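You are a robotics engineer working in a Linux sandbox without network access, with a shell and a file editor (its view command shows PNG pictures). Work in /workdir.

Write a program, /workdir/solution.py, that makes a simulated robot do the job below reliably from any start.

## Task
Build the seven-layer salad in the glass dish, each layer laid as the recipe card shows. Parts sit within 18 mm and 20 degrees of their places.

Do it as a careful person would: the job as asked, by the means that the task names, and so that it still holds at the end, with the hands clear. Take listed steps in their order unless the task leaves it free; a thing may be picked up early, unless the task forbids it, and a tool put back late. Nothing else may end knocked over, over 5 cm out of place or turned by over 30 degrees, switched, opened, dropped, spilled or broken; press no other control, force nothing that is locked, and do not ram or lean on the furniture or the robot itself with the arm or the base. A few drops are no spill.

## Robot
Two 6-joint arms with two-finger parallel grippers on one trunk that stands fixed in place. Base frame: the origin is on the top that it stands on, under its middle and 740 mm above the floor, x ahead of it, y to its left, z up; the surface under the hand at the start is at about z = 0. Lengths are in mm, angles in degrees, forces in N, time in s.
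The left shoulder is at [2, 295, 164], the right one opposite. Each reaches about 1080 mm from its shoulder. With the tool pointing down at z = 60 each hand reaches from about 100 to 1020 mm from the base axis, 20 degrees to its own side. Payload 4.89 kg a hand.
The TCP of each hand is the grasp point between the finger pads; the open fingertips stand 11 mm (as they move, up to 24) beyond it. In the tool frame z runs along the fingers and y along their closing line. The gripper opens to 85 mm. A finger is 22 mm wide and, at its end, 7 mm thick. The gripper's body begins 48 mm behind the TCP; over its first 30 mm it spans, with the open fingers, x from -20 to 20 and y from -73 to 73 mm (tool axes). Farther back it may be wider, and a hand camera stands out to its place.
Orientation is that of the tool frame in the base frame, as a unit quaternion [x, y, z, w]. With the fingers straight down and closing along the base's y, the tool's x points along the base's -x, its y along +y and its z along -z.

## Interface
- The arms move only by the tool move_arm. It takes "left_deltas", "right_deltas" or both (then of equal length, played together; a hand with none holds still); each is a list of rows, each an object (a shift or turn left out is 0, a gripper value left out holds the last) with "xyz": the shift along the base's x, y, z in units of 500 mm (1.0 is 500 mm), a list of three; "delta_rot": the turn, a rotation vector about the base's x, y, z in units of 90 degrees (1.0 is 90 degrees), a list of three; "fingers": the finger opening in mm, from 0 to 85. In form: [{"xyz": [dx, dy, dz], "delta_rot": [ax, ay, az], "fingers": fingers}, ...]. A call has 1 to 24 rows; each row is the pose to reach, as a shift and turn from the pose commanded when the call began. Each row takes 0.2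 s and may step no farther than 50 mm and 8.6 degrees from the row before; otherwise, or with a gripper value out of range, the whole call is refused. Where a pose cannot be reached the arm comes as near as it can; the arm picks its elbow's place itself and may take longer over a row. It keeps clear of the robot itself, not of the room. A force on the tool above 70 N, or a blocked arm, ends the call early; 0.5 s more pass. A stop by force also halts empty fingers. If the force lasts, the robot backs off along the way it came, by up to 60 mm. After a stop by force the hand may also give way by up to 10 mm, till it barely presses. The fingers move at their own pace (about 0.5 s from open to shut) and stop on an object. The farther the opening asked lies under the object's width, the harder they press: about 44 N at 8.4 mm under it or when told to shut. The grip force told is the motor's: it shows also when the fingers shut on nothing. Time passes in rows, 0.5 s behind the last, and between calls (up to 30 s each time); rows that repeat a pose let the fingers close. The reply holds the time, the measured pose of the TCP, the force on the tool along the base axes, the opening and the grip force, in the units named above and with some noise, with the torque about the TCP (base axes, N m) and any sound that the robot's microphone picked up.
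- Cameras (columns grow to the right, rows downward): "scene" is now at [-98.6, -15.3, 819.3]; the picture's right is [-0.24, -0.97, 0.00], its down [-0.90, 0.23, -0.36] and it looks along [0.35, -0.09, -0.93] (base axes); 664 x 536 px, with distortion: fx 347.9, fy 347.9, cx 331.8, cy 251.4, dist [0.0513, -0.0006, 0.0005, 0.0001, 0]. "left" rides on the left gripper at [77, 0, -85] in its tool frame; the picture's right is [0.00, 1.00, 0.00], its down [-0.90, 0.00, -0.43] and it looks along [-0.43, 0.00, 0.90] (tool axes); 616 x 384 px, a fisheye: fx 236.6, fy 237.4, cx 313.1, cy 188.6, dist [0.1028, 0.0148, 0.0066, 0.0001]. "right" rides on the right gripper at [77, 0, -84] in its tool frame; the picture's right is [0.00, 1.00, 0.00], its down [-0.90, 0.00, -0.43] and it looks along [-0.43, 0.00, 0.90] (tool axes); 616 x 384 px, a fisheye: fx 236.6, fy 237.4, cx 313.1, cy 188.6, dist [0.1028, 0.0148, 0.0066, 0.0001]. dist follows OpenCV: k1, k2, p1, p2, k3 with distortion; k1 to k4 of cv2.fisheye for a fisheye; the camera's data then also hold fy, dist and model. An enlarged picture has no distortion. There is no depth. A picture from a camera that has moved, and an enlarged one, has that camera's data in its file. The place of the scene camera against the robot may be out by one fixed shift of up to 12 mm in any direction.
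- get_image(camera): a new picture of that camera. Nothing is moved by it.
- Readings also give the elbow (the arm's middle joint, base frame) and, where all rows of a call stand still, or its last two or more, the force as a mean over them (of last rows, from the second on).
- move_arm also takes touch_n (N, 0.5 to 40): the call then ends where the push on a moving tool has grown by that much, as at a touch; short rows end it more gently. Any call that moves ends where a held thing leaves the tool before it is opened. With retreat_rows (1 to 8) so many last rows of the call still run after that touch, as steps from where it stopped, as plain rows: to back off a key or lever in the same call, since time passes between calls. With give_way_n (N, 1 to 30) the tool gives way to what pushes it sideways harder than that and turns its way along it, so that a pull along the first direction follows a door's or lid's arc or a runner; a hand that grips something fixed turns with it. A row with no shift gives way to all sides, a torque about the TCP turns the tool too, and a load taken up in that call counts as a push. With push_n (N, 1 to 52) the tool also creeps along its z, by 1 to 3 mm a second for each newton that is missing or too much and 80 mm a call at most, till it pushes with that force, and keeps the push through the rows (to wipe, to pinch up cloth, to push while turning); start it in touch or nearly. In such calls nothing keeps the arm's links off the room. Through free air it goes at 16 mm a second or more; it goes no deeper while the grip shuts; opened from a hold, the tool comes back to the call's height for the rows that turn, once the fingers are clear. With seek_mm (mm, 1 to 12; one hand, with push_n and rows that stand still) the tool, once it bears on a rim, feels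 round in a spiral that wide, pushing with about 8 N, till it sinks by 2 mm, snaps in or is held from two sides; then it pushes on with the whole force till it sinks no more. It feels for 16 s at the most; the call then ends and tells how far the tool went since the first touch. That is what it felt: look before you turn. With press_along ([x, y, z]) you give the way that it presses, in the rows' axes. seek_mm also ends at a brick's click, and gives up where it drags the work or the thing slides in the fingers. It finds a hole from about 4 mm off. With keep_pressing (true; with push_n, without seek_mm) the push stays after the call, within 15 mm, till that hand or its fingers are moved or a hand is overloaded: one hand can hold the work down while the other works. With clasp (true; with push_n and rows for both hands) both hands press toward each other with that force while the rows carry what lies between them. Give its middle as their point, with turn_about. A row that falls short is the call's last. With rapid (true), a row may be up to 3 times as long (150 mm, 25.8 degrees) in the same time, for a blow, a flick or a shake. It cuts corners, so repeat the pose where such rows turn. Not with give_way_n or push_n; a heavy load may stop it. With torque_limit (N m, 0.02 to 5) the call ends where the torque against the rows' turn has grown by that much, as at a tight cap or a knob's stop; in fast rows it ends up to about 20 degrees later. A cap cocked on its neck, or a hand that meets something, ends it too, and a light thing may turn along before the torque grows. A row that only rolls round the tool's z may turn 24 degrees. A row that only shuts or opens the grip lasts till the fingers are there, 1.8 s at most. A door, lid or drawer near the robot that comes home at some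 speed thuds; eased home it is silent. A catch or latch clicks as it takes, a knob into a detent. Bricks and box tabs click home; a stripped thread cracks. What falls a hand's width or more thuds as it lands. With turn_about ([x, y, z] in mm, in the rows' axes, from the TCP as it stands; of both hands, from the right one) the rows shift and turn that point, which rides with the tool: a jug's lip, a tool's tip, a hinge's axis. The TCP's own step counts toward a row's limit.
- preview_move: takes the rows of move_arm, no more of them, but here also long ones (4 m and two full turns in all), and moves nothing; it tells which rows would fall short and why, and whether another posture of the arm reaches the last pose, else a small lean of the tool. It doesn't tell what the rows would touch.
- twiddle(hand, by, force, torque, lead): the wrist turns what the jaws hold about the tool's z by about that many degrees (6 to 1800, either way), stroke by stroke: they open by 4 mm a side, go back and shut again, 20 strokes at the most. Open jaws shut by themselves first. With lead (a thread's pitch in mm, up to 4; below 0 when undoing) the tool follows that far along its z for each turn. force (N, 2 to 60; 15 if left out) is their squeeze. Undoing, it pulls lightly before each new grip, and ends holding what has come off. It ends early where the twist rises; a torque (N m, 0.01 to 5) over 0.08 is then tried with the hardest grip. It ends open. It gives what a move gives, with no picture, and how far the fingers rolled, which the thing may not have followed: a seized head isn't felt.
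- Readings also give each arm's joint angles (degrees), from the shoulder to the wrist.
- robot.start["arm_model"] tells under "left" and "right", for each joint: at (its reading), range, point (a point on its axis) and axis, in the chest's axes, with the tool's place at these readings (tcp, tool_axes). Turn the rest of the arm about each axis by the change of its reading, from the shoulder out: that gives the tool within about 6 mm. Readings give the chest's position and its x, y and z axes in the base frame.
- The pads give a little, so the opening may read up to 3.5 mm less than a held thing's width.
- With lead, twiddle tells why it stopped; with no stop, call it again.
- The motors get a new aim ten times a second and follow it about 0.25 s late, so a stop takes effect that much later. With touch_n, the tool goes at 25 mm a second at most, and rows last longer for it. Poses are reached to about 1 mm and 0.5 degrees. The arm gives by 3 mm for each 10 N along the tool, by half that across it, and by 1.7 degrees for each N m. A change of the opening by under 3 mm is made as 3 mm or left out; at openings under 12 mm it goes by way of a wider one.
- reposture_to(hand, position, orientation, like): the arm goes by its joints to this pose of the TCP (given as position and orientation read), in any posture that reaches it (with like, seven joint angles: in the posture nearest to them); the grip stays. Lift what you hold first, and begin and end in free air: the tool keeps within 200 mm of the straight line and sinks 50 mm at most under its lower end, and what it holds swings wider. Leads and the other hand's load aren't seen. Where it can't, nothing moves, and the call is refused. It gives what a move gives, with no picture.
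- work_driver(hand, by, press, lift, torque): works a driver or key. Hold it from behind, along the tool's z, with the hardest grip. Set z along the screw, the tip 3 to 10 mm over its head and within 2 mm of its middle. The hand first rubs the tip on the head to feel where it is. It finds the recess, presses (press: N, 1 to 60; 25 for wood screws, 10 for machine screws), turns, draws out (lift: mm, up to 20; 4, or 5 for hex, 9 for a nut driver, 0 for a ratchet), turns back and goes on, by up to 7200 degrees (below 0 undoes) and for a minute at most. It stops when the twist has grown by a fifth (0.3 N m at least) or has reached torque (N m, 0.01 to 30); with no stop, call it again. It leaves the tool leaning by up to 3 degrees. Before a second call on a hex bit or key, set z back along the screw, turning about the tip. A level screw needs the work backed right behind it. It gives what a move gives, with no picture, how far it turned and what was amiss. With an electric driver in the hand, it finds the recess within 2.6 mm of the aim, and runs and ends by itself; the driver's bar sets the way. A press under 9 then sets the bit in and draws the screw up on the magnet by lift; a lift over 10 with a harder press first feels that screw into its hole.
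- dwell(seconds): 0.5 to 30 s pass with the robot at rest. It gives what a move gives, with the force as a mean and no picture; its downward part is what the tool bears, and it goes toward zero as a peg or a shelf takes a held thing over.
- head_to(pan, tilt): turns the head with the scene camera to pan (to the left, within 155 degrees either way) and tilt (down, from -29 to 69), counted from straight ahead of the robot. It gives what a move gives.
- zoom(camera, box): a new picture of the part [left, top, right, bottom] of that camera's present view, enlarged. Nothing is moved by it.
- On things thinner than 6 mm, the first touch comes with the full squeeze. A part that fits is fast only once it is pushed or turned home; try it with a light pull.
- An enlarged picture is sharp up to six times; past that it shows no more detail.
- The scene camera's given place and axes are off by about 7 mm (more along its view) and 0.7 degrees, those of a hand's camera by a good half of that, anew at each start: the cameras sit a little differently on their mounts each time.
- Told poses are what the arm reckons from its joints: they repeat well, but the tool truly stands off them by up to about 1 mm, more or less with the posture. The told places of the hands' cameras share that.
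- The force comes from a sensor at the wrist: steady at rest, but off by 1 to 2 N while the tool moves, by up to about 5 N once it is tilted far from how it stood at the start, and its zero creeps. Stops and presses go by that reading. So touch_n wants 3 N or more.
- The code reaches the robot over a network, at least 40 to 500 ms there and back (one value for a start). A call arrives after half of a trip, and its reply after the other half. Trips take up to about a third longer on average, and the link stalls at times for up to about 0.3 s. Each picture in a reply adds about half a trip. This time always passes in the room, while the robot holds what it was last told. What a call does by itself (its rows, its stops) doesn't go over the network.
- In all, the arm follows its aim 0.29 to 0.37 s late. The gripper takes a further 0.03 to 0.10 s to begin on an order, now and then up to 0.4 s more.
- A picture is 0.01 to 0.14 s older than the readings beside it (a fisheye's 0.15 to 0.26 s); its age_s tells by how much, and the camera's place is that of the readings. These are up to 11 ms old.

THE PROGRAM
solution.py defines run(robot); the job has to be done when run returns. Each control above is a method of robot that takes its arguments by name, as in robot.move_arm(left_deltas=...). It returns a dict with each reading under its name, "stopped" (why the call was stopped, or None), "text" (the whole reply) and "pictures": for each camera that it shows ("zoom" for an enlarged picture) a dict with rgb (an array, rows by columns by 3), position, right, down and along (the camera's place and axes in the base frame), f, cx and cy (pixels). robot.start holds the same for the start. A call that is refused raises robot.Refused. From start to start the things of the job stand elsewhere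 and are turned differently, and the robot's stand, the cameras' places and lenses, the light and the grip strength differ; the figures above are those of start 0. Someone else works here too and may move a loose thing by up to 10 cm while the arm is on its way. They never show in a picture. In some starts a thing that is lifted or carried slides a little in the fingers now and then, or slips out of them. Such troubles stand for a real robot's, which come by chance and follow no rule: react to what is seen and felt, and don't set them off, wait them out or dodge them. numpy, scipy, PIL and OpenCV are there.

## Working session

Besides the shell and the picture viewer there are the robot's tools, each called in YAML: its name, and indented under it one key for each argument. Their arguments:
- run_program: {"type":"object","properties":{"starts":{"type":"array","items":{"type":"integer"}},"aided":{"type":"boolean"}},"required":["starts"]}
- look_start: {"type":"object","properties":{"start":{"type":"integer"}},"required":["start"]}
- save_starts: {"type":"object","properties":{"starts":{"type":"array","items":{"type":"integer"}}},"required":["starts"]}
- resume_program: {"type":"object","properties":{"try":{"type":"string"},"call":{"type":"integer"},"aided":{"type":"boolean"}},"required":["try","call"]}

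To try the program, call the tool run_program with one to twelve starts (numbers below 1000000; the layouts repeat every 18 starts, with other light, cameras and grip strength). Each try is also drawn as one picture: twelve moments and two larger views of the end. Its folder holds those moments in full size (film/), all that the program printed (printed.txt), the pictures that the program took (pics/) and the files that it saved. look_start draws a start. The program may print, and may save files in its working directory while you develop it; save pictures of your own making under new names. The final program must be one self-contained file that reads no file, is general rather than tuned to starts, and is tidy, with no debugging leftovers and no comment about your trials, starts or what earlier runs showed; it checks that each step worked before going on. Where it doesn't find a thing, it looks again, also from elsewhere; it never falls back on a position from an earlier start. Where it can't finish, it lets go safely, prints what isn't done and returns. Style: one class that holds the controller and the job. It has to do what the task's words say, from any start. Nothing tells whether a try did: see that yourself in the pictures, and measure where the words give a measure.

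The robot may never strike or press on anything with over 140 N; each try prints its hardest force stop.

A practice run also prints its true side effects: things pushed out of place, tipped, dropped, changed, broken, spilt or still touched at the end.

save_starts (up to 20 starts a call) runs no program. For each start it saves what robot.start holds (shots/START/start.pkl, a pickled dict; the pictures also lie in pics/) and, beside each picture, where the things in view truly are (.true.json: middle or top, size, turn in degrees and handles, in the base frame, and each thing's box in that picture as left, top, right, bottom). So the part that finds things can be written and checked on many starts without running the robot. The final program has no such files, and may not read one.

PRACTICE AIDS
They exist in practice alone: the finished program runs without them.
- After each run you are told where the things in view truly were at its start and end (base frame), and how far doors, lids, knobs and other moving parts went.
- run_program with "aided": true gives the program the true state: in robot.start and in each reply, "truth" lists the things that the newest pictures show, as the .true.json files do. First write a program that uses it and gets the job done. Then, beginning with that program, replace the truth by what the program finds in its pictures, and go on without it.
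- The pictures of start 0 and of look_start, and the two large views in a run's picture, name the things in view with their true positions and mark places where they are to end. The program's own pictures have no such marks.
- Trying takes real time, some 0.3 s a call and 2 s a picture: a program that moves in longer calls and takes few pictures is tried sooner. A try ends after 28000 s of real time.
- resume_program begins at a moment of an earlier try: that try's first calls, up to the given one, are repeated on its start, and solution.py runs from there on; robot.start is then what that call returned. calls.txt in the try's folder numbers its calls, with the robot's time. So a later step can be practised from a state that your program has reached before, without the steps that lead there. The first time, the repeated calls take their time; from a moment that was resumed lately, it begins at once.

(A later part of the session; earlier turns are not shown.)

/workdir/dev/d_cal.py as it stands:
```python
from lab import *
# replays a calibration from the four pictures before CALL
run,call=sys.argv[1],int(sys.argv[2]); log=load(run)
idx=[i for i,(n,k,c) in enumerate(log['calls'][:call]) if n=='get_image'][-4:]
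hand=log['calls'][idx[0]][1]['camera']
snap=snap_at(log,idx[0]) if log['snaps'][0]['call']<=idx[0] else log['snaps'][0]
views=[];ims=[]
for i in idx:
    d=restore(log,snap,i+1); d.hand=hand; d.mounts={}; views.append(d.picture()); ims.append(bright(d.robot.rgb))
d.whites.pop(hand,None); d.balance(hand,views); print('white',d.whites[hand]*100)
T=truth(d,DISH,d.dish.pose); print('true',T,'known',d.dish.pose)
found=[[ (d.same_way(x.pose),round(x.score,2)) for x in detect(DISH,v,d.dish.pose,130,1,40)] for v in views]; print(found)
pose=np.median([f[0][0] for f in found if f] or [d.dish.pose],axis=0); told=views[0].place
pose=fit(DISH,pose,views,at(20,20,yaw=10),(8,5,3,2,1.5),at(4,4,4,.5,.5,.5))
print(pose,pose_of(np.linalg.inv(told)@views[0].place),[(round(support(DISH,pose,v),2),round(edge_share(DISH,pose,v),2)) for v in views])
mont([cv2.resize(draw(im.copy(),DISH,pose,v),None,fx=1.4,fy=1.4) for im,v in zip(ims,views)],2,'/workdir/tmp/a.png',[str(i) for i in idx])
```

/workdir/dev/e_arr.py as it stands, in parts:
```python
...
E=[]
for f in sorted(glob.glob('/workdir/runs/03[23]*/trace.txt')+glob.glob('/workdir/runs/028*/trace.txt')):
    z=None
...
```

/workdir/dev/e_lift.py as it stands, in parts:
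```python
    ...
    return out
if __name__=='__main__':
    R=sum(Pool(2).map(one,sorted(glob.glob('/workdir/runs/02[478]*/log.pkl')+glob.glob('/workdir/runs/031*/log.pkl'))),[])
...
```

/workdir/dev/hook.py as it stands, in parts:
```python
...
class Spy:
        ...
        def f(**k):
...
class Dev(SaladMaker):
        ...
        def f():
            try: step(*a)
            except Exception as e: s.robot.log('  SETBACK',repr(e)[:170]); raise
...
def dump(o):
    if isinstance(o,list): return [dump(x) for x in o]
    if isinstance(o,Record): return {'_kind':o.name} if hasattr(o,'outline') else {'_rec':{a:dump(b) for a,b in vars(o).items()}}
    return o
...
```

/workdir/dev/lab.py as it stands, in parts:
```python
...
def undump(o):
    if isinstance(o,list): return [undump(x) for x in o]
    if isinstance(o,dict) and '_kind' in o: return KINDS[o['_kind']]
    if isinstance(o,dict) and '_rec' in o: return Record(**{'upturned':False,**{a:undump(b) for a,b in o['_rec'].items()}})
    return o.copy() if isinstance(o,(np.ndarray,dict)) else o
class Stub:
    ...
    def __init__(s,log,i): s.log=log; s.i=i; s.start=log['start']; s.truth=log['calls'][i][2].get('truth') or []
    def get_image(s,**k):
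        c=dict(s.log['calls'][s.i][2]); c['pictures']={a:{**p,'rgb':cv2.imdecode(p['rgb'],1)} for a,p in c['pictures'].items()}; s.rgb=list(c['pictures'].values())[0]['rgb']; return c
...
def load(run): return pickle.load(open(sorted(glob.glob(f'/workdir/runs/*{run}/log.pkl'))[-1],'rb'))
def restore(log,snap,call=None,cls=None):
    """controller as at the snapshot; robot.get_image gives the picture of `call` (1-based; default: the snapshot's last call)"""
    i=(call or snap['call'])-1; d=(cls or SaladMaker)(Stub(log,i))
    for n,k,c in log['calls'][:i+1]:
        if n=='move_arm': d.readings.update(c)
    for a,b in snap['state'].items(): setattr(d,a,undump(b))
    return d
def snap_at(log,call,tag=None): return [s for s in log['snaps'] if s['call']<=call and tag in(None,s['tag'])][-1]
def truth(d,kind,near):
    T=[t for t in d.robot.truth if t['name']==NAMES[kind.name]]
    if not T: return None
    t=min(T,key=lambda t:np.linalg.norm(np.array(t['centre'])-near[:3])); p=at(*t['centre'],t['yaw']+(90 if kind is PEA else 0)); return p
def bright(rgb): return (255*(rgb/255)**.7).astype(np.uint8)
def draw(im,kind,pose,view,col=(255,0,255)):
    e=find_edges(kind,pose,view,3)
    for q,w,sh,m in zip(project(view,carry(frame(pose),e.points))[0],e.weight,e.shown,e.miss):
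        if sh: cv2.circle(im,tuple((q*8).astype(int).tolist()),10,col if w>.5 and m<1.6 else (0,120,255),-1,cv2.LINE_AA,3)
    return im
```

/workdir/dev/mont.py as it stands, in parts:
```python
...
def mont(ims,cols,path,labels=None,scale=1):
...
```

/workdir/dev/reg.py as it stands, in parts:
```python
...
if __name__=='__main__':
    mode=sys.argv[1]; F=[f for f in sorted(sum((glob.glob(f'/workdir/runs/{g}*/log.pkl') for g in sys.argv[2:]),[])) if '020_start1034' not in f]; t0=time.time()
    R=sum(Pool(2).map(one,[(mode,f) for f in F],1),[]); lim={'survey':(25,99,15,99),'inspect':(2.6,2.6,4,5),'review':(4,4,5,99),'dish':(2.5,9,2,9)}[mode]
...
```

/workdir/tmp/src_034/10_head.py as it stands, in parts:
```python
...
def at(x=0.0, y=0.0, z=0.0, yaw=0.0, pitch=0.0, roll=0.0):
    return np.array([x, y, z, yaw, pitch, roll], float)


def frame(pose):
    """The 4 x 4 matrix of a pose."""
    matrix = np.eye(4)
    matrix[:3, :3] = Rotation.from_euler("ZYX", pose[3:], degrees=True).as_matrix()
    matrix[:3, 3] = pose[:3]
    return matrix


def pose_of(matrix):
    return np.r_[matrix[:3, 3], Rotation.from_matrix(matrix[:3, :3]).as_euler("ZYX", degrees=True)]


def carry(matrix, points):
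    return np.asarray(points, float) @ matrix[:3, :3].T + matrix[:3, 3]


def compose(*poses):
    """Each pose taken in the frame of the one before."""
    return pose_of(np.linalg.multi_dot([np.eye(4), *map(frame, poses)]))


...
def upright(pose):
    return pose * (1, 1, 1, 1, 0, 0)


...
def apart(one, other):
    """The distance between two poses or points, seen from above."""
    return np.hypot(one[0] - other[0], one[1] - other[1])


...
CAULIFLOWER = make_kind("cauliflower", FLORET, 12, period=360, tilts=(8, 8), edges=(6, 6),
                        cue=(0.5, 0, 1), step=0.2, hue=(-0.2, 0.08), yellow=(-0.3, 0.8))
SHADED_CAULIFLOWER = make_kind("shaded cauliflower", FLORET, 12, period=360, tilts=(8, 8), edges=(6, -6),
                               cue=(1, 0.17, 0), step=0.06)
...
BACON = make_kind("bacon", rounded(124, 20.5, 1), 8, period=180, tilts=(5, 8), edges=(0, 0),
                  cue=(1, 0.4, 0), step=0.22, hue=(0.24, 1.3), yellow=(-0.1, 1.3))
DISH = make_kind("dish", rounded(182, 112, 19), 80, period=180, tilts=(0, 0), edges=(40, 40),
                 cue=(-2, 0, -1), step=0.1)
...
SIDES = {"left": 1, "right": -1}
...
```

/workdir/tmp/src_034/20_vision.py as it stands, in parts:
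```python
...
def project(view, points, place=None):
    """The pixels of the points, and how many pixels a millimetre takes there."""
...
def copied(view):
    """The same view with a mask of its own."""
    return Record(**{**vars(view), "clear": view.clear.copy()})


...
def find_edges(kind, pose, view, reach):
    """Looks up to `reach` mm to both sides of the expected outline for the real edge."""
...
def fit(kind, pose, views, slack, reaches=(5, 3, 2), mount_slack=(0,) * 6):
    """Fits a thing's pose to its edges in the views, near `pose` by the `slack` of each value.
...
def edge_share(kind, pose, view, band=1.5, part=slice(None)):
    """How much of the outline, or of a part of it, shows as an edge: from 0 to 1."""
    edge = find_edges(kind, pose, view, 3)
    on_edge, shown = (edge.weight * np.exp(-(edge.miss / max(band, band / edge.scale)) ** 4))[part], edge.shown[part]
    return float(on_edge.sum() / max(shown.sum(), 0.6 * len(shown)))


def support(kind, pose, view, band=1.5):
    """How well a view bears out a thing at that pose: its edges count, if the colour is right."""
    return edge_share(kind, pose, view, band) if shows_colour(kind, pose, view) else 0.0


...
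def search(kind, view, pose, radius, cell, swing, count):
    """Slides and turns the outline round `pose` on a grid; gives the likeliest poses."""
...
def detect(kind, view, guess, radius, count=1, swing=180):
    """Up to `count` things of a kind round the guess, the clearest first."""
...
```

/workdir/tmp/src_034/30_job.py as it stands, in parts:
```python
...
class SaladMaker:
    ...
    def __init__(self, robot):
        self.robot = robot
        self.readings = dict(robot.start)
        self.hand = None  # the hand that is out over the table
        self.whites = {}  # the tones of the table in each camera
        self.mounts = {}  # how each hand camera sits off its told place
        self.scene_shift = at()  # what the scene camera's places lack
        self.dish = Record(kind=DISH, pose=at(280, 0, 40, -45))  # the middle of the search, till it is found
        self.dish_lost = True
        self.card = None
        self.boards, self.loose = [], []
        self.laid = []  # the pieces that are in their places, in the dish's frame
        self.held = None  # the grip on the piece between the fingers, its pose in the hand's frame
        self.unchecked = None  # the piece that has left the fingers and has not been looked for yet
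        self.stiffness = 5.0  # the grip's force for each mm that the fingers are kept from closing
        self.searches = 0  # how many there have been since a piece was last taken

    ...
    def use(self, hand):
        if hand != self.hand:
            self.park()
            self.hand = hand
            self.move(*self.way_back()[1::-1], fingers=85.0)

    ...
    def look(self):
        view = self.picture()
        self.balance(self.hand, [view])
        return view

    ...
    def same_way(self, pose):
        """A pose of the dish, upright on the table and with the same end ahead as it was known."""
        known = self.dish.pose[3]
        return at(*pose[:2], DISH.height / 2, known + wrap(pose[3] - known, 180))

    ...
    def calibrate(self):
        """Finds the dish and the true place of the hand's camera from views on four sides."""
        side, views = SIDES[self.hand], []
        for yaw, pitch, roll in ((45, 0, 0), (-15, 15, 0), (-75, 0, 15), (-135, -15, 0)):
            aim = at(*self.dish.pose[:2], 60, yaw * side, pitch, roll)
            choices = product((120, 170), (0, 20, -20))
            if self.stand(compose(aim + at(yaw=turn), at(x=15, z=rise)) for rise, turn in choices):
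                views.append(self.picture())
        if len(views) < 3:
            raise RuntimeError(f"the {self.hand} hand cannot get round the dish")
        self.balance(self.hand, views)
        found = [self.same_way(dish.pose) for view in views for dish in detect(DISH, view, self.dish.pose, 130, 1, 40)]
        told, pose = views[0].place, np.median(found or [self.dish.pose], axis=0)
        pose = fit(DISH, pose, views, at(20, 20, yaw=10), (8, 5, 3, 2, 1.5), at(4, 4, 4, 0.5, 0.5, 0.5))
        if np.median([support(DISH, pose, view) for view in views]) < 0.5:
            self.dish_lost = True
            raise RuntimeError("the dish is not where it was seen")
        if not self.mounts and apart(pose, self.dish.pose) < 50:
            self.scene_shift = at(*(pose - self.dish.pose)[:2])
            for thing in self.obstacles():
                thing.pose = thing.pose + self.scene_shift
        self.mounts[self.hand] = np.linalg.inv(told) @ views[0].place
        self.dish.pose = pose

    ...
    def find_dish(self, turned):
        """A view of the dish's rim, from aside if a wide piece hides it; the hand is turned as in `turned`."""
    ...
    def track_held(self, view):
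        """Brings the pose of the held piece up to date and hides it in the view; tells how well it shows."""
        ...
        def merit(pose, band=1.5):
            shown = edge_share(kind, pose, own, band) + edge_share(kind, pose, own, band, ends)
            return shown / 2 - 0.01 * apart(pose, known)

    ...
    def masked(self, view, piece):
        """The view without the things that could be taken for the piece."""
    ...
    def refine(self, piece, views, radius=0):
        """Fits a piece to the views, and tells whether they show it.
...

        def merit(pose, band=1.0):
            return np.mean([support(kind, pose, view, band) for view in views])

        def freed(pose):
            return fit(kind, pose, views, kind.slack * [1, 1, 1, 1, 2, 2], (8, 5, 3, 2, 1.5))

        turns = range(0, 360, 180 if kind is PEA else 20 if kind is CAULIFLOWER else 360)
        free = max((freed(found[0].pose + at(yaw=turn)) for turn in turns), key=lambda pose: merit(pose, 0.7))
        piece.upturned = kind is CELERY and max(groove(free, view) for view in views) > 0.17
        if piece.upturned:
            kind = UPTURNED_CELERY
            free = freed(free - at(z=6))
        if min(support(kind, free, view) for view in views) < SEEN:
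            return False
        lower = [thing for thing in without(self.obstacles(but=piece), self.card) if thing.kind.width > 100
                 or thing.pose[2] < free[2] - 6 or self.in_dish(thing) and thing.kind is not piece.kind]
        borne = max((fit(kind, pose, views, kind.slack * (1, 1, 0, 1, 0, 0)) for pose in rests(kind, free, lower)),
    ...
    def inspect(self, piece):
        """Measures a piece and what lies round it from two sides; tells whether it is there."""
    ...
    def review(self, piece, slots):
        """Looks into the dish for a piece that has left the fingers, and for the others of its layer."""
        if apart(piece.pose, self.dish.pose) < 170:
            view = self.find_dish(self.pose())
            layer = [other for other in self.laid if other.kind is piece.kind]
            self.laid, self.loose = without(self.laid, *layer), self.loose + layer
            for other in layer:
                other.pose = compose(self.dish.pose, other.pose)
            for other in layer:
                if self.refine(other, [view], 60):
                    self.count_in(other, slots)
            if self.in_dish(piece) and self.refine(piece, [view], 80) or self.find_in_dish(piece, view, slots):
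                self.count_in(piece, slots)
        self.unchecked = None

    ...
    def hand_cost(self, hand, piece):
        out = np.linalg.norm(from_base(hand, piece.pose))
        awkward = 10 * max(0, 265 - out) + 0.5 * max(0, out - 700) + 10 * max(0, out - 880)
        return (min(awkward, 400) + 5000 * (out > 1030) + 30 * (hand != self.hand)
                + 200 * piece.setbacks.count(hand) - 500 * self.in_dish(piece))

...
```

```bash
cd /workdir/dev; python3 d_cal.py 035_start1126 24; cat > d_lay.py <<'EOF'
from lab import *
run=sys.argv[1]; log=load(run); ims=[];tags=[]
for call in map(int,sys.argv[2:]):
    snap=snap_at(log,call,'held'); d=restore(log,snap); v=d.look(); m=d.track_held(v)
    rim=fit(DISH,d.dish.pose,[v],at(1.5,1.5,1.5,.5),(3,2))
    e=find_edges(DISH,rim,v,3)
    print(call,snap['call'],'held',d.held.pose,round(m,2),'rim',rim-d.dish.pose,round(support(DISH,rim,v,2.5),2),'shown',e.shown.sum(),'w',e.weight.sum().round(1),d.pose())
    im=draw(bright(d.robot.rgb),DISH,rim,v); v2=d.look(); draw(im,SHADED_CAULIFLOWER if d.held.kind is CAULIFLOWER else d.held.kind,compose(d.pose(),d.held.pose),v2,(255,0,0))
    ims.append(cv2.resize(im,None,fx=1.4,fy=1.4)); tags.append(str(call))
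mont(ims,2,'/workdir/tmp/b.png',tags)
EOF
python3 d_lay.py 035_start1126 48 79 128 193
```

```text
white [ 11.4 -28.1   0. ]
true [293.  21.  40. -92.   0.   0.] known [294.1  20.9  40.  -92.8   0.    0. ]
[[(array([293.8,  19.9,  40. , -92.2,   0. ,   0. ]), 0.79)], [(array([291.1,   9.5,  40. , -92.4,   0. ,   0. ]), 0.74)], [(array([296.7,  21.9,  40. , -92.6,   0. ,   0. ]), 0.76)], [(array([294.5,  28.2,  40. , -92.4,   0. ,   0. ]), 0.75)]]
[294.2  20.9  40.  -92.8   0.    0. ] [-4.4  3.9 -6.9  0.9  1.2 -0. ] [(0.83, 0.83), (0.82, 0.82), (0.68, 0.68), (0.84, 0.84)]
48 48 held [  0.5  -2.9 -21.3   0.    0.    0. ] 0.84 rim [-0.9  1.2  1.   0.1  0.   0. ] 0.34 shown 46 w 27.0 [296.9  21.3  67.8 -93.1   0.2  -0.2]
79 79 held [  1.4  -3.3 -17.8  -0.5   0.    0. ] 0.9 rim [-1.2  0.1  0.8 -0.   0.   0. ] 0.24 shown 32 w 18.7 [299.5  57.9  68.7 -92.3   0.    0.2]
128 128 held [  0.3  -3.2 -17.8   0.1   0.    0. ] 0.83 rim [-1.1 -0.2  0.8 -0.1  0.   0. ] 0.24 shown 33 w 20.0 [295.8  56.8  68.2 -92.9   0.1   0.2]
193 193 held [ -2.7   1.1 -17.8 181.    0.    0. ] 0.7 rim [-1.5  0.1 -0.4 -0.1  0.   0. ] 0.57 shown 33 w 33.0 [296.7  57.2  68.2  88.1   0.1   0.1]
```

View /workdir/tmp/a.png

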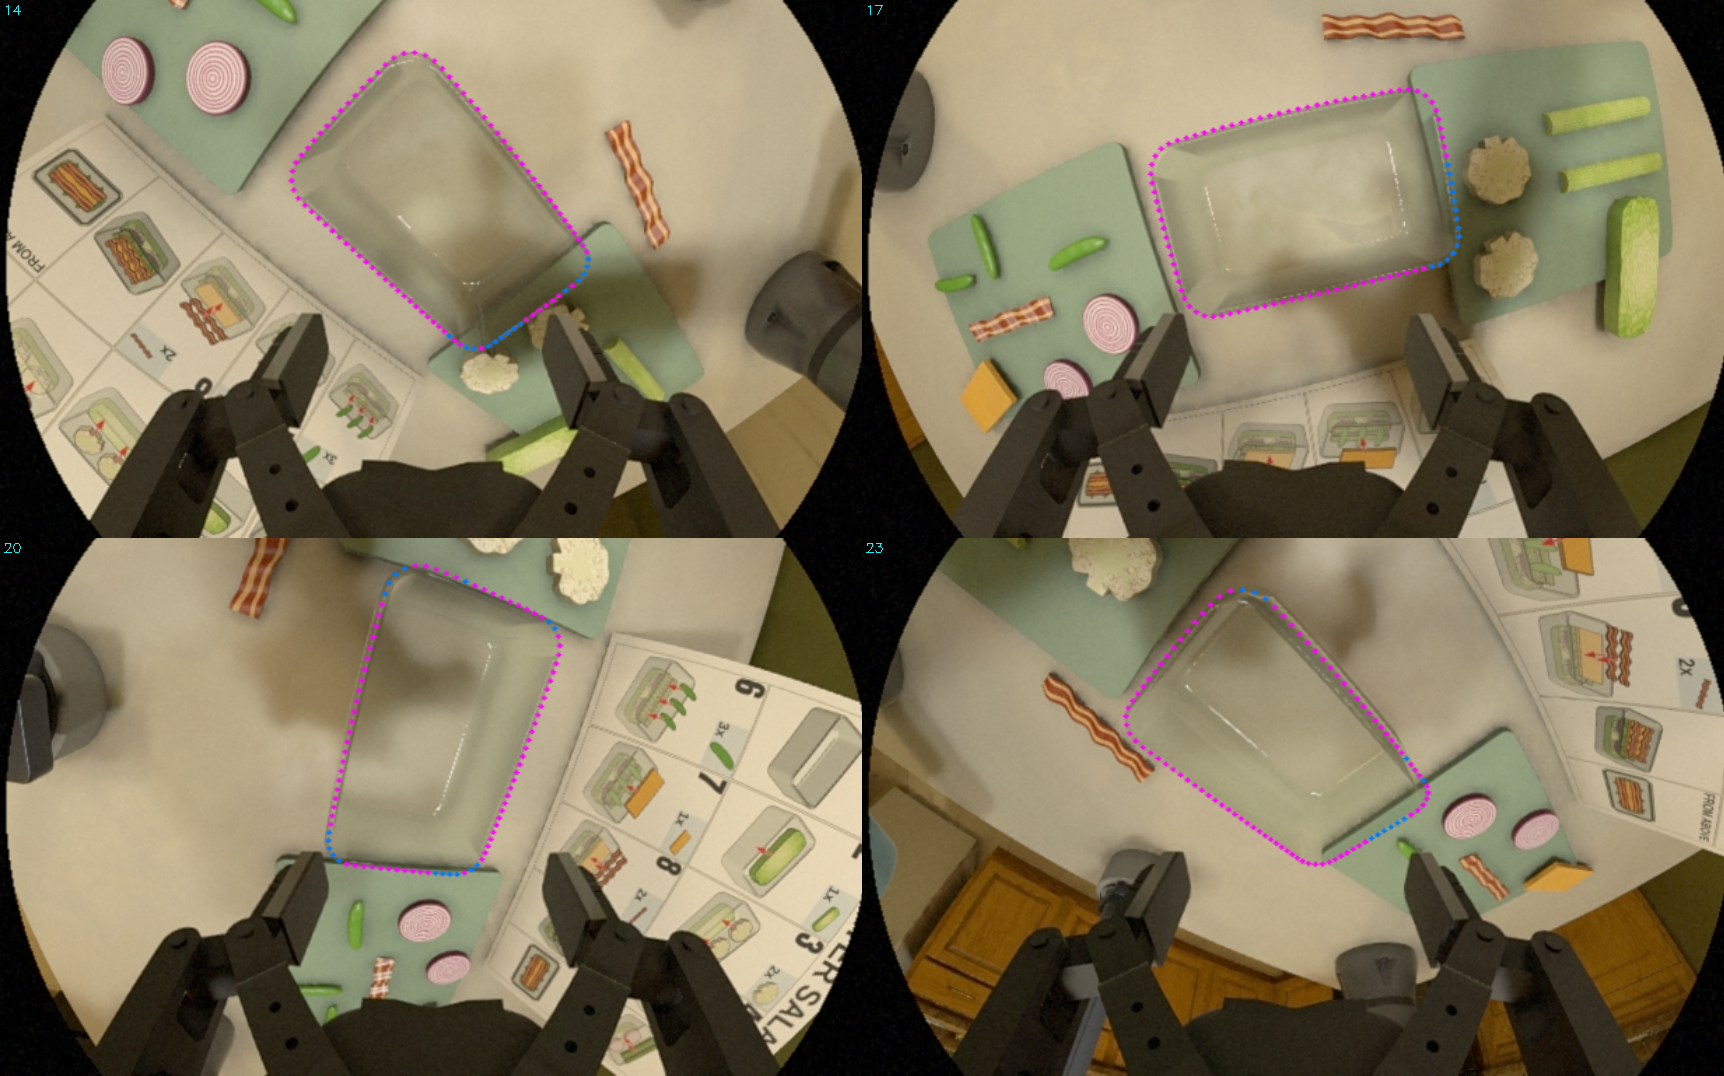

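View /workdir/tmp/b.png

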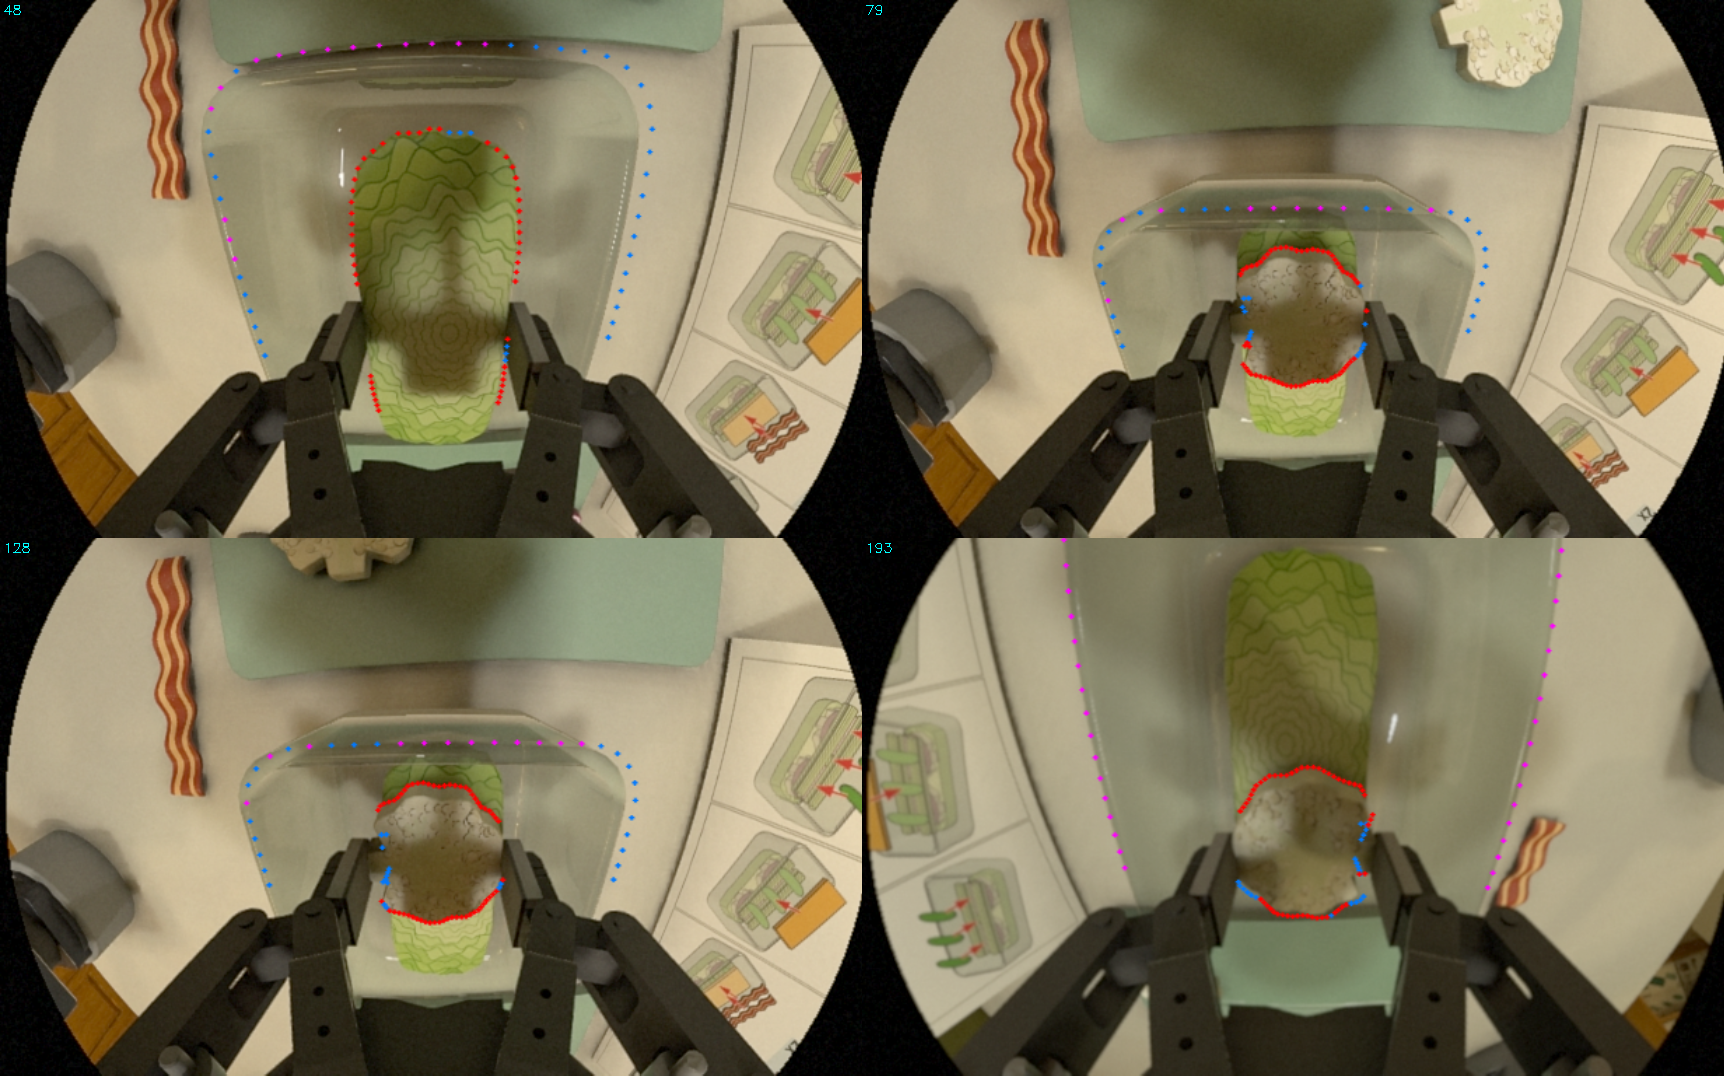

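```bash
cd /workdir/dev; nproc; cat > e_mount.py <<'EOF'
from lab import *
import re
from multiprocessing import Pool
PRI=[(4,4,4,.5,.5,.5),(2,2,2,.2,.2,.2),(2,2,2,.1,.1,.1),(2,2,2,.1,.05,.05),(2,2,2,.1,.025,.025)]
def one(f):
    log=pickle.load(open(f,'rb')); res=[]
    for l in open(f.replace('log.pkl','trace.txt')):
        w=l.split()
        if len(w)<4 or w[2]!='calib': continue
        call,hand=int(w[0]),w[3]
        idx=[i for i,(n,k,c) in enumerate(log['calls'][:call]) if n=='get_image' and k['camera']==hand and i>call-16][-4:]
        snap=[s for s in log['snaps'] if s['call']>=call][0]
        def pics():
            V=[]
            for i in idx:
                d=restore(log,snap,i+1); d.hand=hand; d.mounts={}; V.append(d.look())
            return d,V
        close=[s for s in log['snaps'] if s['tag']=='held' and s['state']['hand']==hand and any(t['tag']=='letgo' and 0<t['call']-s['call']<=2 for t in log['snaps'])][:5]
        insp=[s for s in log['snaps'] if s['tag']=='plan' and s['state']['hand']==hand][:5]
        row=[]
        for pri in PRI:
            d,V=pics(); told=V[0].place
            found=[d.same_way(x.pose) for v in V for x in detect(DISH,v,d.dish.pose,40,1,10)]
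            pose=fit(DISH,np.median(found or [d.dish.pose],axis=0),V,at(20,20,yaw=10),(8,5,3,2,1.5),at(*pri))
            M=np.linalg.inv(told)@V[0].place; E=[];H=[];P=[]
            for s in close:
                e=restore(log,s); e.mounts[hand]=M; v=e.look(); T=truth(e,e.held.kind,e.pose())
                k=SHADED_CAULIFLOWER if e.held.kind is CAULIFLOWER else e.held.kind
                own=copied(v); own.place=np.linalg.inv(frame(e.pose()))@v.place
                h=fit(k,e.held.pose*(1,0,1,1,1,1),[own],at(8,8),(7,4,2.5)); H.append(h[1])
                e.track_held(v); r=fit(DISH,pose,[v],at(8,8),(7,4,2.5)); E.append(carry(frame(at(yaw=-e.pose()[3])),(r-pose)[:3])[:2])
            for s in insp:
                e=restore(log,s); e.mounts[hand]=M; p=undump(s['piece']); T=truth(e,p.kind,p.pose)
                if T is None or log['calls'][s['call']-1][0]!='get_image': continue
                r=fit(p.kind,p.pose,[e.masked(e.look(),p)],at(8,8,yaw=5),(4,2.5)); P.append(apart(r,T))
            row.append((pose_of(M),np.median(E,axis=0) if E else np.zeros(2),np.median(H) if H else 0,np.median(P) if P else np.nan))
        res.append((f.split('/')[-2],hand,row))
    return res
if __name__=='__main__':
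    fs=sorted(sum([glob.glob(f'/workdir/runs/{g}*/log.pkl') for g in sys.argv[1:]],[]))
    R=sum(Pool(min(8,os.cpu_count())).map(one,fs),[]); pickle.dump(R,open('/workdir/tmp/mounts.pkl','wb'))
    np.set_printoptions(precision=2)
    for j,p in enumerate(PRI):
        A=np.array([np.r_[r[2][j][0],r[2][j][1],r[2][j][2],r[2][j][3]] for r in R])
        print(p,'rms',np.sqrt(np.nanmean(A**2,axis=0)),'max',np.nanmax(np.abs(A),axis=0)[6:])
    for r in R:
        if abs(r[2][0][2])>1.2 or abs(r[2][3][2])>1.2: print(r[0],r[1],*[np.r_[x[0],x[1],x[2],x[3]].round(1) for x in (r[2][0],r[2][3])])
EOF
OMP_NUM_THREADS=1 timeout 550 python3 e_mount.py 032 033 035
```

```text
2
(4, 4, 4, 0.5, 0.5, 0.5) rms [2.36 2.61 5.52 0.31 0.35 0.31 1.07 0.87 0.64 0.95] max [6.5  2.82 3.09 1.86]
(2, 2, 2, 0.2, 0.2, 0.2) rms [2.25 2.52 5.45 0.08 0.14 0.15 0.5  0.58 0.37 0.96] max [1.24 1.62 1.93 2.12]
(2, 2, 2, 0.1, 0.1, 0.1) rms [2.46 2.76 5.45 0.02 0.05 0.05 0.45 0.59 0.32 0.96] max [1.1  1.83 1.69 2.11]
(2, 2, 2, 0.1, 0.05, 0.05) rms [2.55 2.86 5.44 0.03 0.01 0.01 0.44 0.59 0.32 0.96] max [1.19 1.89 1.67 2.12]
(2, 2, 2, 0.1, 0.025, 0.025) rms [2.57 2.89 5.44 0.03 0.   0.   0.48 0.61 0.32 0.96] max [1.4  1.92 1.68 2.14]
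032_start1079 left [ 0.5 -3.8 -7.  -0.1 -0.3  0.2  0.5  0.7  1.8  1.6] [-0.2 -4.3 -6.5 -0.  -0.   0.   0.7 -0.1  1.7  2.1]
032_start1097 left [-3.5  1.4 -6.7  0.5  0.6  0.3 -0.  -2.  -2.4  0.6] [-0.5  0.1 -6.4  0.   0.   0.  -0.1 -0.2 -0.7  0.5]
033_start1094 left [-0.5  3.4 -2.1 -0.2 -0.1 -0.2 -0.2  1.1  1.5  0.2] [-1.1  4.1 -2.  -0.  -0.  -0.   0.4  0.8  1.2  0.2]
035_start1126 left [-4.2  4.1 -6.8  0.9  1.2  0.  -1.6 -2.8 -3.1  0.5] [ 1.1  3.3 -6.6 -0.   0.  -0.  -0.9 -0.  -0.3  0.6]
```

```bash
cd /workdir; sed -i 's/at(4, 4, 4, 0.5, 0.5, 0.5))/at(2, 2, 2, 0.1, 0.1, 0.1))/' src/30_job.py; cd dev; cat > d_ins.py <<'EOF'
from lab import *
run=sys.argv[1]; log=load(run); ims=[];tags=[]
call=int(sys.argv[2]); snap=[s for s in log['snaps'] if s['tag']=='plan' and s['call']>=call][0]
idx=[i for i,(n,k,c) in enumerate(log['calls'][:snap['call']]) if n=='get_image'][-2:]
for i in idx:
    d=restore(log,snap,i+1); v=d.look(); p=undump(snap['piece']); T=truth(d,p.kind,p.pose); q=p.pose.copy(); q[:3]=T[:3]
    print(p.pose,T,round(support(p.kind,p.pose,v),2),round(support(p.kind,q,v),2))
    for pose in (p.pose,q):
        im=draw(bright(d.robot.rgb),p.kind,pose,v); c=project(v,pose[:3])[0].astype(int); x,y=np.clip(c[0]-110,0,396),np.clip(c[1]-110,0,164)
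        ims.append(cv2.resize(im[y:y+220,x:x+220],None,fx=3,fy=3,interpolation=cv2.INTER_CUBIC)); tags.append(str(i+1))
mont(ims,2,'/workdir/tmp/a.png',tags)
EOF
python3 d_ins.py 035_start1117 432
```

```text
[173.2 287.2  14.1   5.4  -9.1   0.1] [162. 287.  13.   5.   0.   0.] 0.52 0.71
[173.2 287.2  14.1   5.4  -9.1   0.1] [162. 287.  13.   5.   0.   0.] 0.58 0.68
```

View /workdir/tmp/a.png

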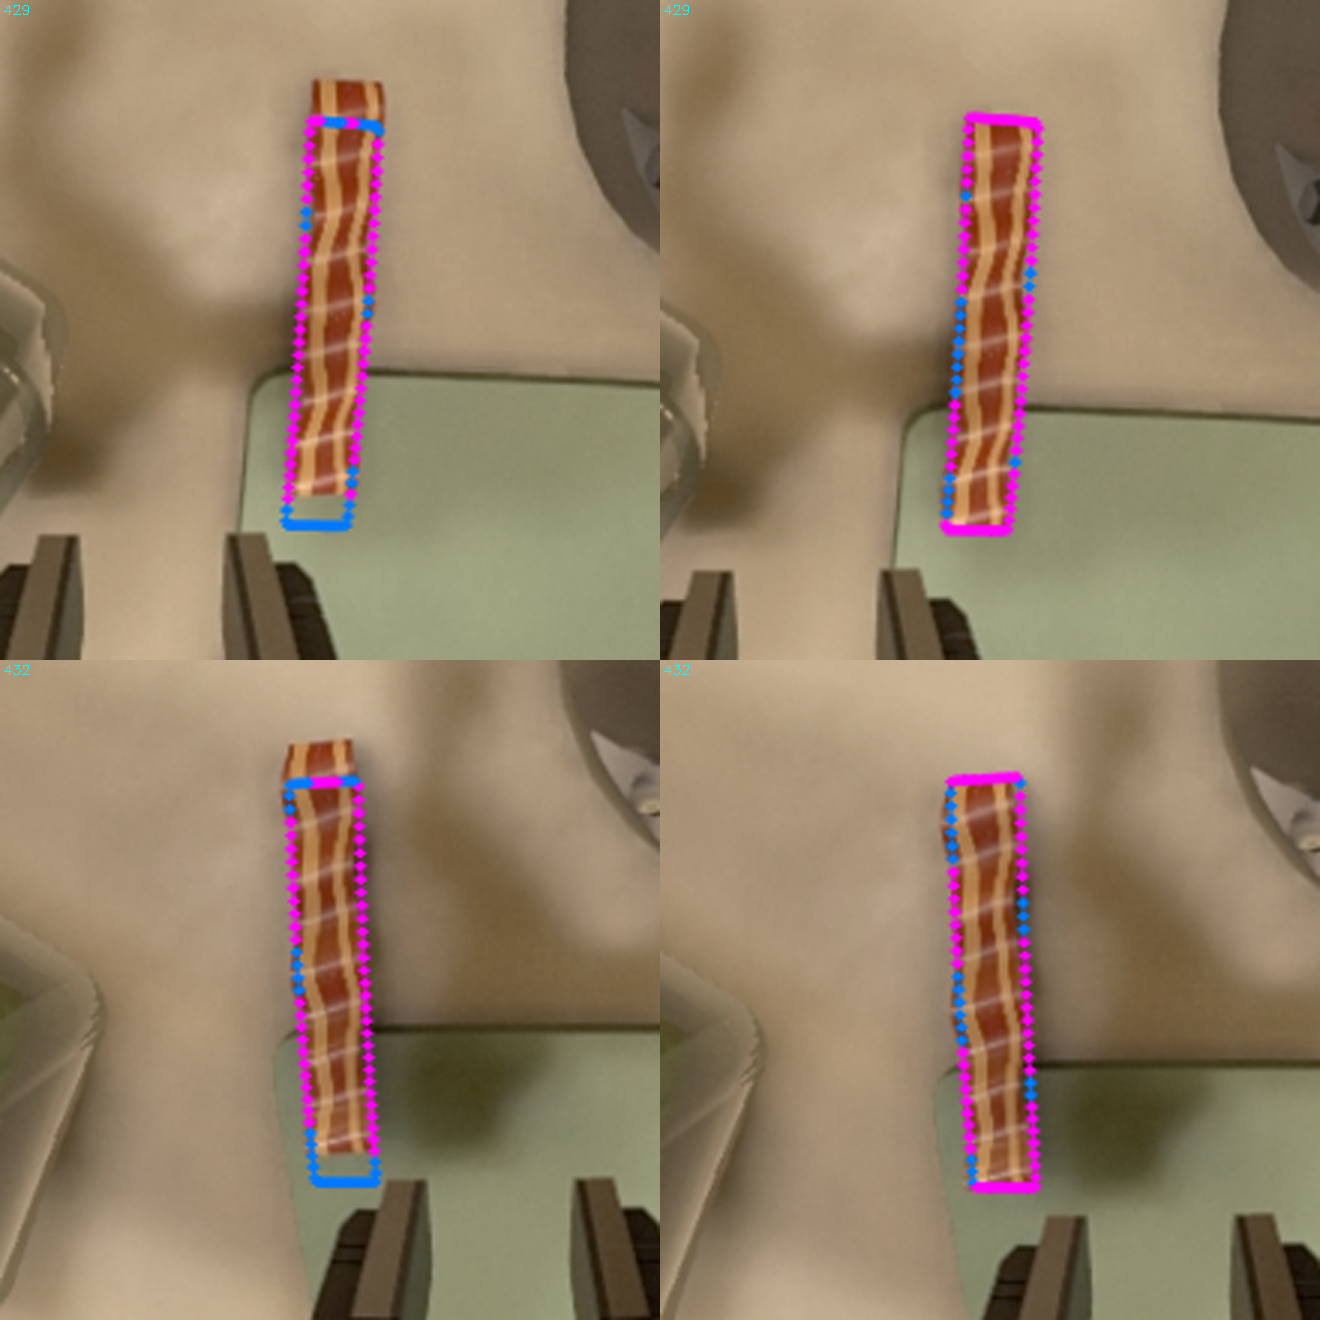

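```bash
cd /workdir/dev; cat reg.py; cat > d_ins2.py <<'EOF'
from lab import *
log=load('035_start1117')
snap=[s for s in log['snaps'] if s['tag']=='inspect' and s['call']>=420][0]
V=[restore(log,snap,c).look() for c in (429,432)]
d=restore(log,snap,432); p=undump(snap['piece']); print(p.pose)
kind=BACON
for views in (V[:1],V):
    print('search',search(kind,views[-1],upright(p.pose),22,1.5,20,4))
    found=detect(kind,views[-1],upright(p.pose),22,swing=20); print(found[0].pose,found[0].score)
    for sh in (0,-10,10):
        f=fit(kind,compose(found[0].pose,at(x=sh)),views,kind.slack*[1,1,1,1,2,2],(8,5,3,2,1.5)); print(sh,f,np.mean([support(kind,f,v,.7) for v in views]))
    d.refine(p,views); print('->',p.pose)
for c in (442,446,450):
    s=snap_at(log,c,'held'); d=restore(log,s); view=d.look(); own=copied(view); own.place=np.linalg.inv(frame(d.pose()))@view.place; known=d.held.pose; ends=np.abs(kind.normals[:,0])>.7
    for sh in (0,-8,8,-14,14):
        b=fit(kind,known+at(x=sh),[own],at(8,1),(7,4,2.5)); print(c,sh,b[:2],round(edge_share(kind,b,own),2),round(edge_share(kind,b,own,1.5,ends),2))
EOF
python3 d_ins2.py
```

```text
# reg.py inspect|review|survey|held RUNGLOB... : replays logged pictures through the present code, prints outliers
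from lab import *
from multiprocessing import Pool
class Off(SaladMaker):
    def next_view(s):
        r=s.robot
        while True:
            r.i+=1; n,_,c=r.log['calls'][r.i]
            if n=='move_arm': s.readings.update(c)
            if n=='get_image': r.truth=c.get('truth') or []; return s.look()
    def look_at(s,*a,**k): return s.next_view()
    def stand(s,p): return False
    def park(s): pass
def error(d,kind,pose):
    T=[t for t in d.robot.truth if t['name']==NAMES[kind.name]]
    if not T: return None
    t=min(T,key=lambda t:np.linalg.norm(pose[:3]-t['centre']))
    return apart(pose,t['centre']),abs(pose[2]-t['centre'][2]),abs(wrap(pose[3]-t['yaw']-(90 if kind is PEA else 0),(180 if kind is PEA else kind.period) or 1e-6)),abs(tilt_of(pose)-min(t['tilt'],180-t['tilt']))
def one(a):
    mode,f=a; log=pickle.load(open(f,'rb')); out=[]; run=f.split('/')[-2]; run=run[:4]+run[-4:]
    if mode=='survey':
        class R(Stub):
            def get_image(s,**k):
                while True:
                    s.i+=1
                    if s.log['calls'][s.i][0] in('get_image','zoom'): return Stub.get_image(s)
            zoom=get_image
        d=Off(R(log,-1)); d.survey(); d.robot.truth=[t for n,k,c in log['calls'][:d.robot.i+1] for t in c.get('truth') or []]
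        e=error(d,DISH,d.dish.pose); t=[t for t in d.robot.truth if t['name']=='glass dish'][0]; sh=at(*(np.array(t['centre'])-d.dish.pose[:3])[:2])
        for k,S in RECIPE:
            P=[p for p in d.loose if p.kind is k]
            out+=[(run,0,k.name,error(d,k,p.pose+sh)) for p in P]+[(run,0,k.name,None)]*(len(S)-len(P))
        return out
    for sn in log['snaps']:
        if sn['tag']!=mode: continue
        d=restore(log,sn,cls=Off)
        if mode=='inspect':
            p=undump(sn['piece']); p=min(d.loose,key=lambda q:apart(q.pose,p.pose))
            try: r=d.inspect(p)
            except RuntimeError: r=False
            out.append((run,sn['call'],'UP!'*int(getattr(p,'upturned',0))+p.kind.name,error(d,p.kind,p.pose) if r else None))
        if mode=='dish':
            v=d.look(); d.dish.pose=log.setdefault('chain',d.dish.pose)
            if d.held: d.track_held(v)
            r=d.track_dish(v); log['chain']=d.dish.pose; out.append((run,sn['call'],'dish',error(d,DISH,d.dish.pose) if r else None))
        if mode=='review':
            p=d.unchecked=min(d.loose,key=lambda q:apart(q.pose,d.unchecked.pose)+99*(q.kind is not d.unchecked.kind))
            if apart(p.pose,d.dish.pose)>=170: continue
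            S=[S for k,S in RECIPE if k is p.kind][0]
            for q in d.laid: q.slot=next(s for k,S_ in RECIPE for s in S_ if k is q.kind and np.allclose(s,q.slot))
            layer=[q for q in d.laid if q.kind is p.kind]+[p]
            try: d.review(p,S)
            except (RuntimeError,IndexError): out.append((run,sn['call'],'dish',None)); continue
            for q in layer:
                laid=any(q is x for x in d.laid); out.append((run,sn['call'],'UP!'*int(getattr(q,'upturned',0))+q.kind.name,error(d,q.kind,compose(d.dish.pose,q.pose)) if laid else None))
    return out
if __name__=='__main__':
    mode=sys.argv[1]; F=[f for f in sorted(sum((glob.glob(f'/workdir/runs/{g}*/log.pkl') for g in sys.argv[2:]),[])) if '020_start1034' not in f]; t0=time.time()
    R=sum(Pool(2).map(one,[(mode,f) for f in F],1),[]); lim={'survey':(25,99,15,99),'inspect':(2.6,2.6,4,5),'review':(4,4,5,99),'dish':(2.5,9,2,9)}[mode]
    print('MISS',*[f'{r[0]}:{r[1]}{r[2][:3]}' for r in R if r[3] is None])
    print('OFF',*[f'{r[0]}:{r[1]}{r[2][:3]}{np.round(r[3]).astype(int).tolist()}'.replace(' ','') for r in R if r[3] and np.any(np.array(r[3])>lim)])
    print('UPTURNED',*[f'{r[0]}:{r[1]}' for r in R if r[2][:3]=='UP!'])
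    A=np.array([r[3] for r in R if r[3]]); print(len(R),'median',np.median(A,0).round(2).tolist(),'p95',np.percentile(A,95,0).round(2).tolist(),f'{time.time()-t0:.0f}s')
[166.4 282.2  13.    6.7  -2.4  -0.1]
search [array([160.4, 286.7,  13. ,   6.7,   0. ,   0. ]), array([169.4, 277.7,  13. ,  16.7,   0. ,   0. ]), array([169.4, 297.2,  13. ,   9.2,   0. ,   0. ])]
[162.6 286.7  11.7   8.5   3.9   4.8] 0.7486708081621655
0 [163.4 284.2  20.7   7.3   0.3  -0.1] 0.671723054845455
-10 [146.7 283.5  15.4   8.1   2.4   6. ] 0.3569007627655991
10 [172.6 287.5  13.4   9.6   8.    1.7] 0.45696698138857567
-> [162.7 284.2  20.9   6.8  -2.3  -0.3]
search [array([162.7, 287.2,  20.9,   4.3,   0. ,   0. ]), array([158.2, 296.2,  20.9,   4.3,   0. ,   0. ]), array([167.2, 278.2,  20.9,  16.8,   0. ,   0. ])]
[162.7 287.1  17.7   4.7  -4.1  -5.3] 0.8712199704095097
0 [161.8 286.2  14.8   5.7  -8.3  -1. ] 0.5290460100176902
-10 [155.7 285.4  12.9   5.5  -7.3   2.8] 0.35581130283170703
10 [173.4 287.3  15.3   5.4  -7.7   1.7] 0.33664546239475923
-> [162.3 286.1  12.4   5.5  -8.    0.3]
442 0 [-0. -0.] 0.46 0.16
442 -8 [-11.8  -0.8] 0.62 0.45
442 8 [ 5.9 -0.3] 0.4 0.08
442 -14 [-11.8  -0.8] 0.62 0.45
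442 14 [10.7 -0.1] 0.36 0.09
446 0 [-0. -0.] 0.37 0.1
446 -8 [-11.6  -1.3] 0.61 0.38
446 8 [ 1.2 -1.2] 0.45 0.07
446 -14 [-11.6  -1.4] 0.62 0.38
446 14 [15.1 -1.3] 0.4 0.14
450 0 [-0. -0.] 0.47 0.12
450 -8 [-11.7  -0.8] 0.69 0.53
450 8 [-6.4 -0.8] 0.67 0.5
450 -14 [-11.8  -0.8] 0.69 0.53
450 14 [16.3 -0.6] 0.38 0.12
```

```bash
cd /workdir/dev; cat > d_ins2.py <<'EOF'
import lab
from lab import *
from reg import Off
log=load('035_start1117')
sn=[s for s in log['snaps'] if s['tag']=='inspect' and s['call']>=420][0]
d=restore(log,sn,cls=Off); p=undump(sn['piece']); p=min(d.loose,key=lambda q:apart(q.pose,p.pose))
f0=lab.fit
def f(kind,pose,views,slack,reaches=(5,3,2),*a):
    r=f0(kind,pose,views,slack,reaches,*a)
    if kind is BACON: print(len(views),np.round(reaches,1),pose,'->',r,round(np.mean([support(kind,r,v,1) for v in views]),2))
    return r
lab.fit=f
print(d.inspect(p),p.pose)
EOF
python3 d_ins2.py
```

```text
1 [4.5 3.8 4.  2.5] [160.4 286.7  13.    6.7   0.    0. ] -> [162.6 286.7  11.7   8.5   3.9   4.8] 0.61
1 [4.5 3.8 4.  2.5] [169.4 277.7  13.   16.7   0.    0. ] -> [163.3 275.7  21.   17.   -2.4   5.1] 0.31
1 [4.5 3.8 4.  2.5] [169.4 297.2  13.    9.2   0.    0. ] -> [171.3 297.3   6.2   8.5   3.4  -3.7] 0.41
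1 [7.5 6.2 4.  2.5] [163.9 287.2  13.    6.7   0.    0. ] -> [163.2 284.5  20.1   7.3  -0.5  -0.2] 0.76
1 [7.5 6.2 4.  2.5] [168.9 277.2  13.   15.7   0.    0. ] -> [165.  276.9  18.6  17.2  -1.8   5.5] 0.33
1 [7.5 6.2 4.  2.5] [116.4 277.2  13.   11.2   0.    0. ] -> [112.6 278.4  18.2   6.7  -0.6   1.3] 0.39
1 [7.5 6.2 4.  2.5] [213.9 297.2  13.   15.7   0.    0. ] -> [215.1 298.3   2.   14.9  -1.5 -13.5] 0.33
1 [8.  5.  3.  2.  1.5] [162.6 286.7  11.7   8.5   3.9   4.8] -> [163.4 284.2  20.7   7.3   0.3  -0.1] 0.76
1 [5 3 2] [163.4 284.2  12.5   7.3  -8.    0.1] -> [161.9 286.4  12.5   5.4  -8.    0.1] 0.54
1 [4.5 3.8 4.  2.5] [170.9 286.4  12.5   2.9   0.    0. ] -> [173.8 285.9   8.7   2.3   4.5  -9.5] 0.65
1 [4.5 3.8 4.  2.5] [167.9 295.4  12.5  -7.1   0.    0. ] -> [167.5 295.8  15.2  -8.1  -0.1 -13.2] 0.27
1 [4.5 3.8 4.  2.5] [173.9 277.4  12.5  12.9   0.    0. ] -> [177.1 278.8   4.   14.    4.5   0.7] 0.34
2 [8.  5.  3.  2.  1.5] [173.8 285.9   8.7   2.3   4.5  -9.5] -> [173.6 285.9   8.    3.1   3.8 -14.3] 0.53
2 [5 3 2] [173.6 285.9  14.1   3.1  -9.1   0.1] -> [173.2 287.2  14.1   5.4  -9.1   0.1] 0.42
2 [5 3 2] [173.6 285.9  14.1   3.1  -9.1   0.1] -> [173.2 287.2  14.1   5.4  -9.1   0.1] 0.43
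True [173.2 287.2  14.1   5.4  -9.1   0.1]
```

```bash
cd /workdir; python3 - <<'EOF'
p='src/30_job.py'; s=open(p).read()
def rep(a,b):
    global s
    assert s.count(a)==1,(a,s.count(a)); s=s.replace(a,b)
rep('''        free = max((freed(found[0].pose + at(yaw=turn)) for turn in turns), key=lambda pose: merit(pose, 0.7))
''','''        shifts = (0, -10, 10) if kind is BACON else [0]  # its streaks look much like its ends
        free = max((freed(compose(found[0].pose, at(x=shift)) + at(yaw=turn)) for turn in turns for shift in shifts),
                   key=lambda pose: merit(pose, 0.7))
''')
rep('''        self.scene_shift = at()  #''','''        self.calibrations = dict.fromkeys(SIDES, 0)  # how often that has been tried to find out
        self.scene_shift = at()  #''')
rep('''        side, views = SIDES[self.hand], []
        for yaw, pitch''','''        side, views = SIDES[self.hand], []
        self.calibrations[self.hand] += 1
        for yaw, pitch''')
rep('''        return (min(awkward, 400) + 5000 * (out > 1030) + 30 * (hand != self.hand)
''','''        blind = hand not in self.mounts and self.calibrations[hand] > 1
        return (min(awkward, 400) + 5000 * (out > 1030) + 1000 * blind + 30 * (hand != self.hand)
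''')
rep('''            view = self.find_dish(self.pose())
''','''            self.use(self.hand if self.hand in self.mounts else next(iter(self.mounts)))
            view = self.find_dish(self.pose())
''')
open(p,'w').write(s)
EOF
awk 'length>120' src/*.py; cd dev; OMP_NUM_THREADS=1 timeout 570 python3 reg.py inspect 033 035
```

```text
MISS
OFF
UPTURNED
230 median [0.85, 0.0, 0.32, 0.0] p95 [1.67, 0.5, 0.93, 0.65] 139s
```

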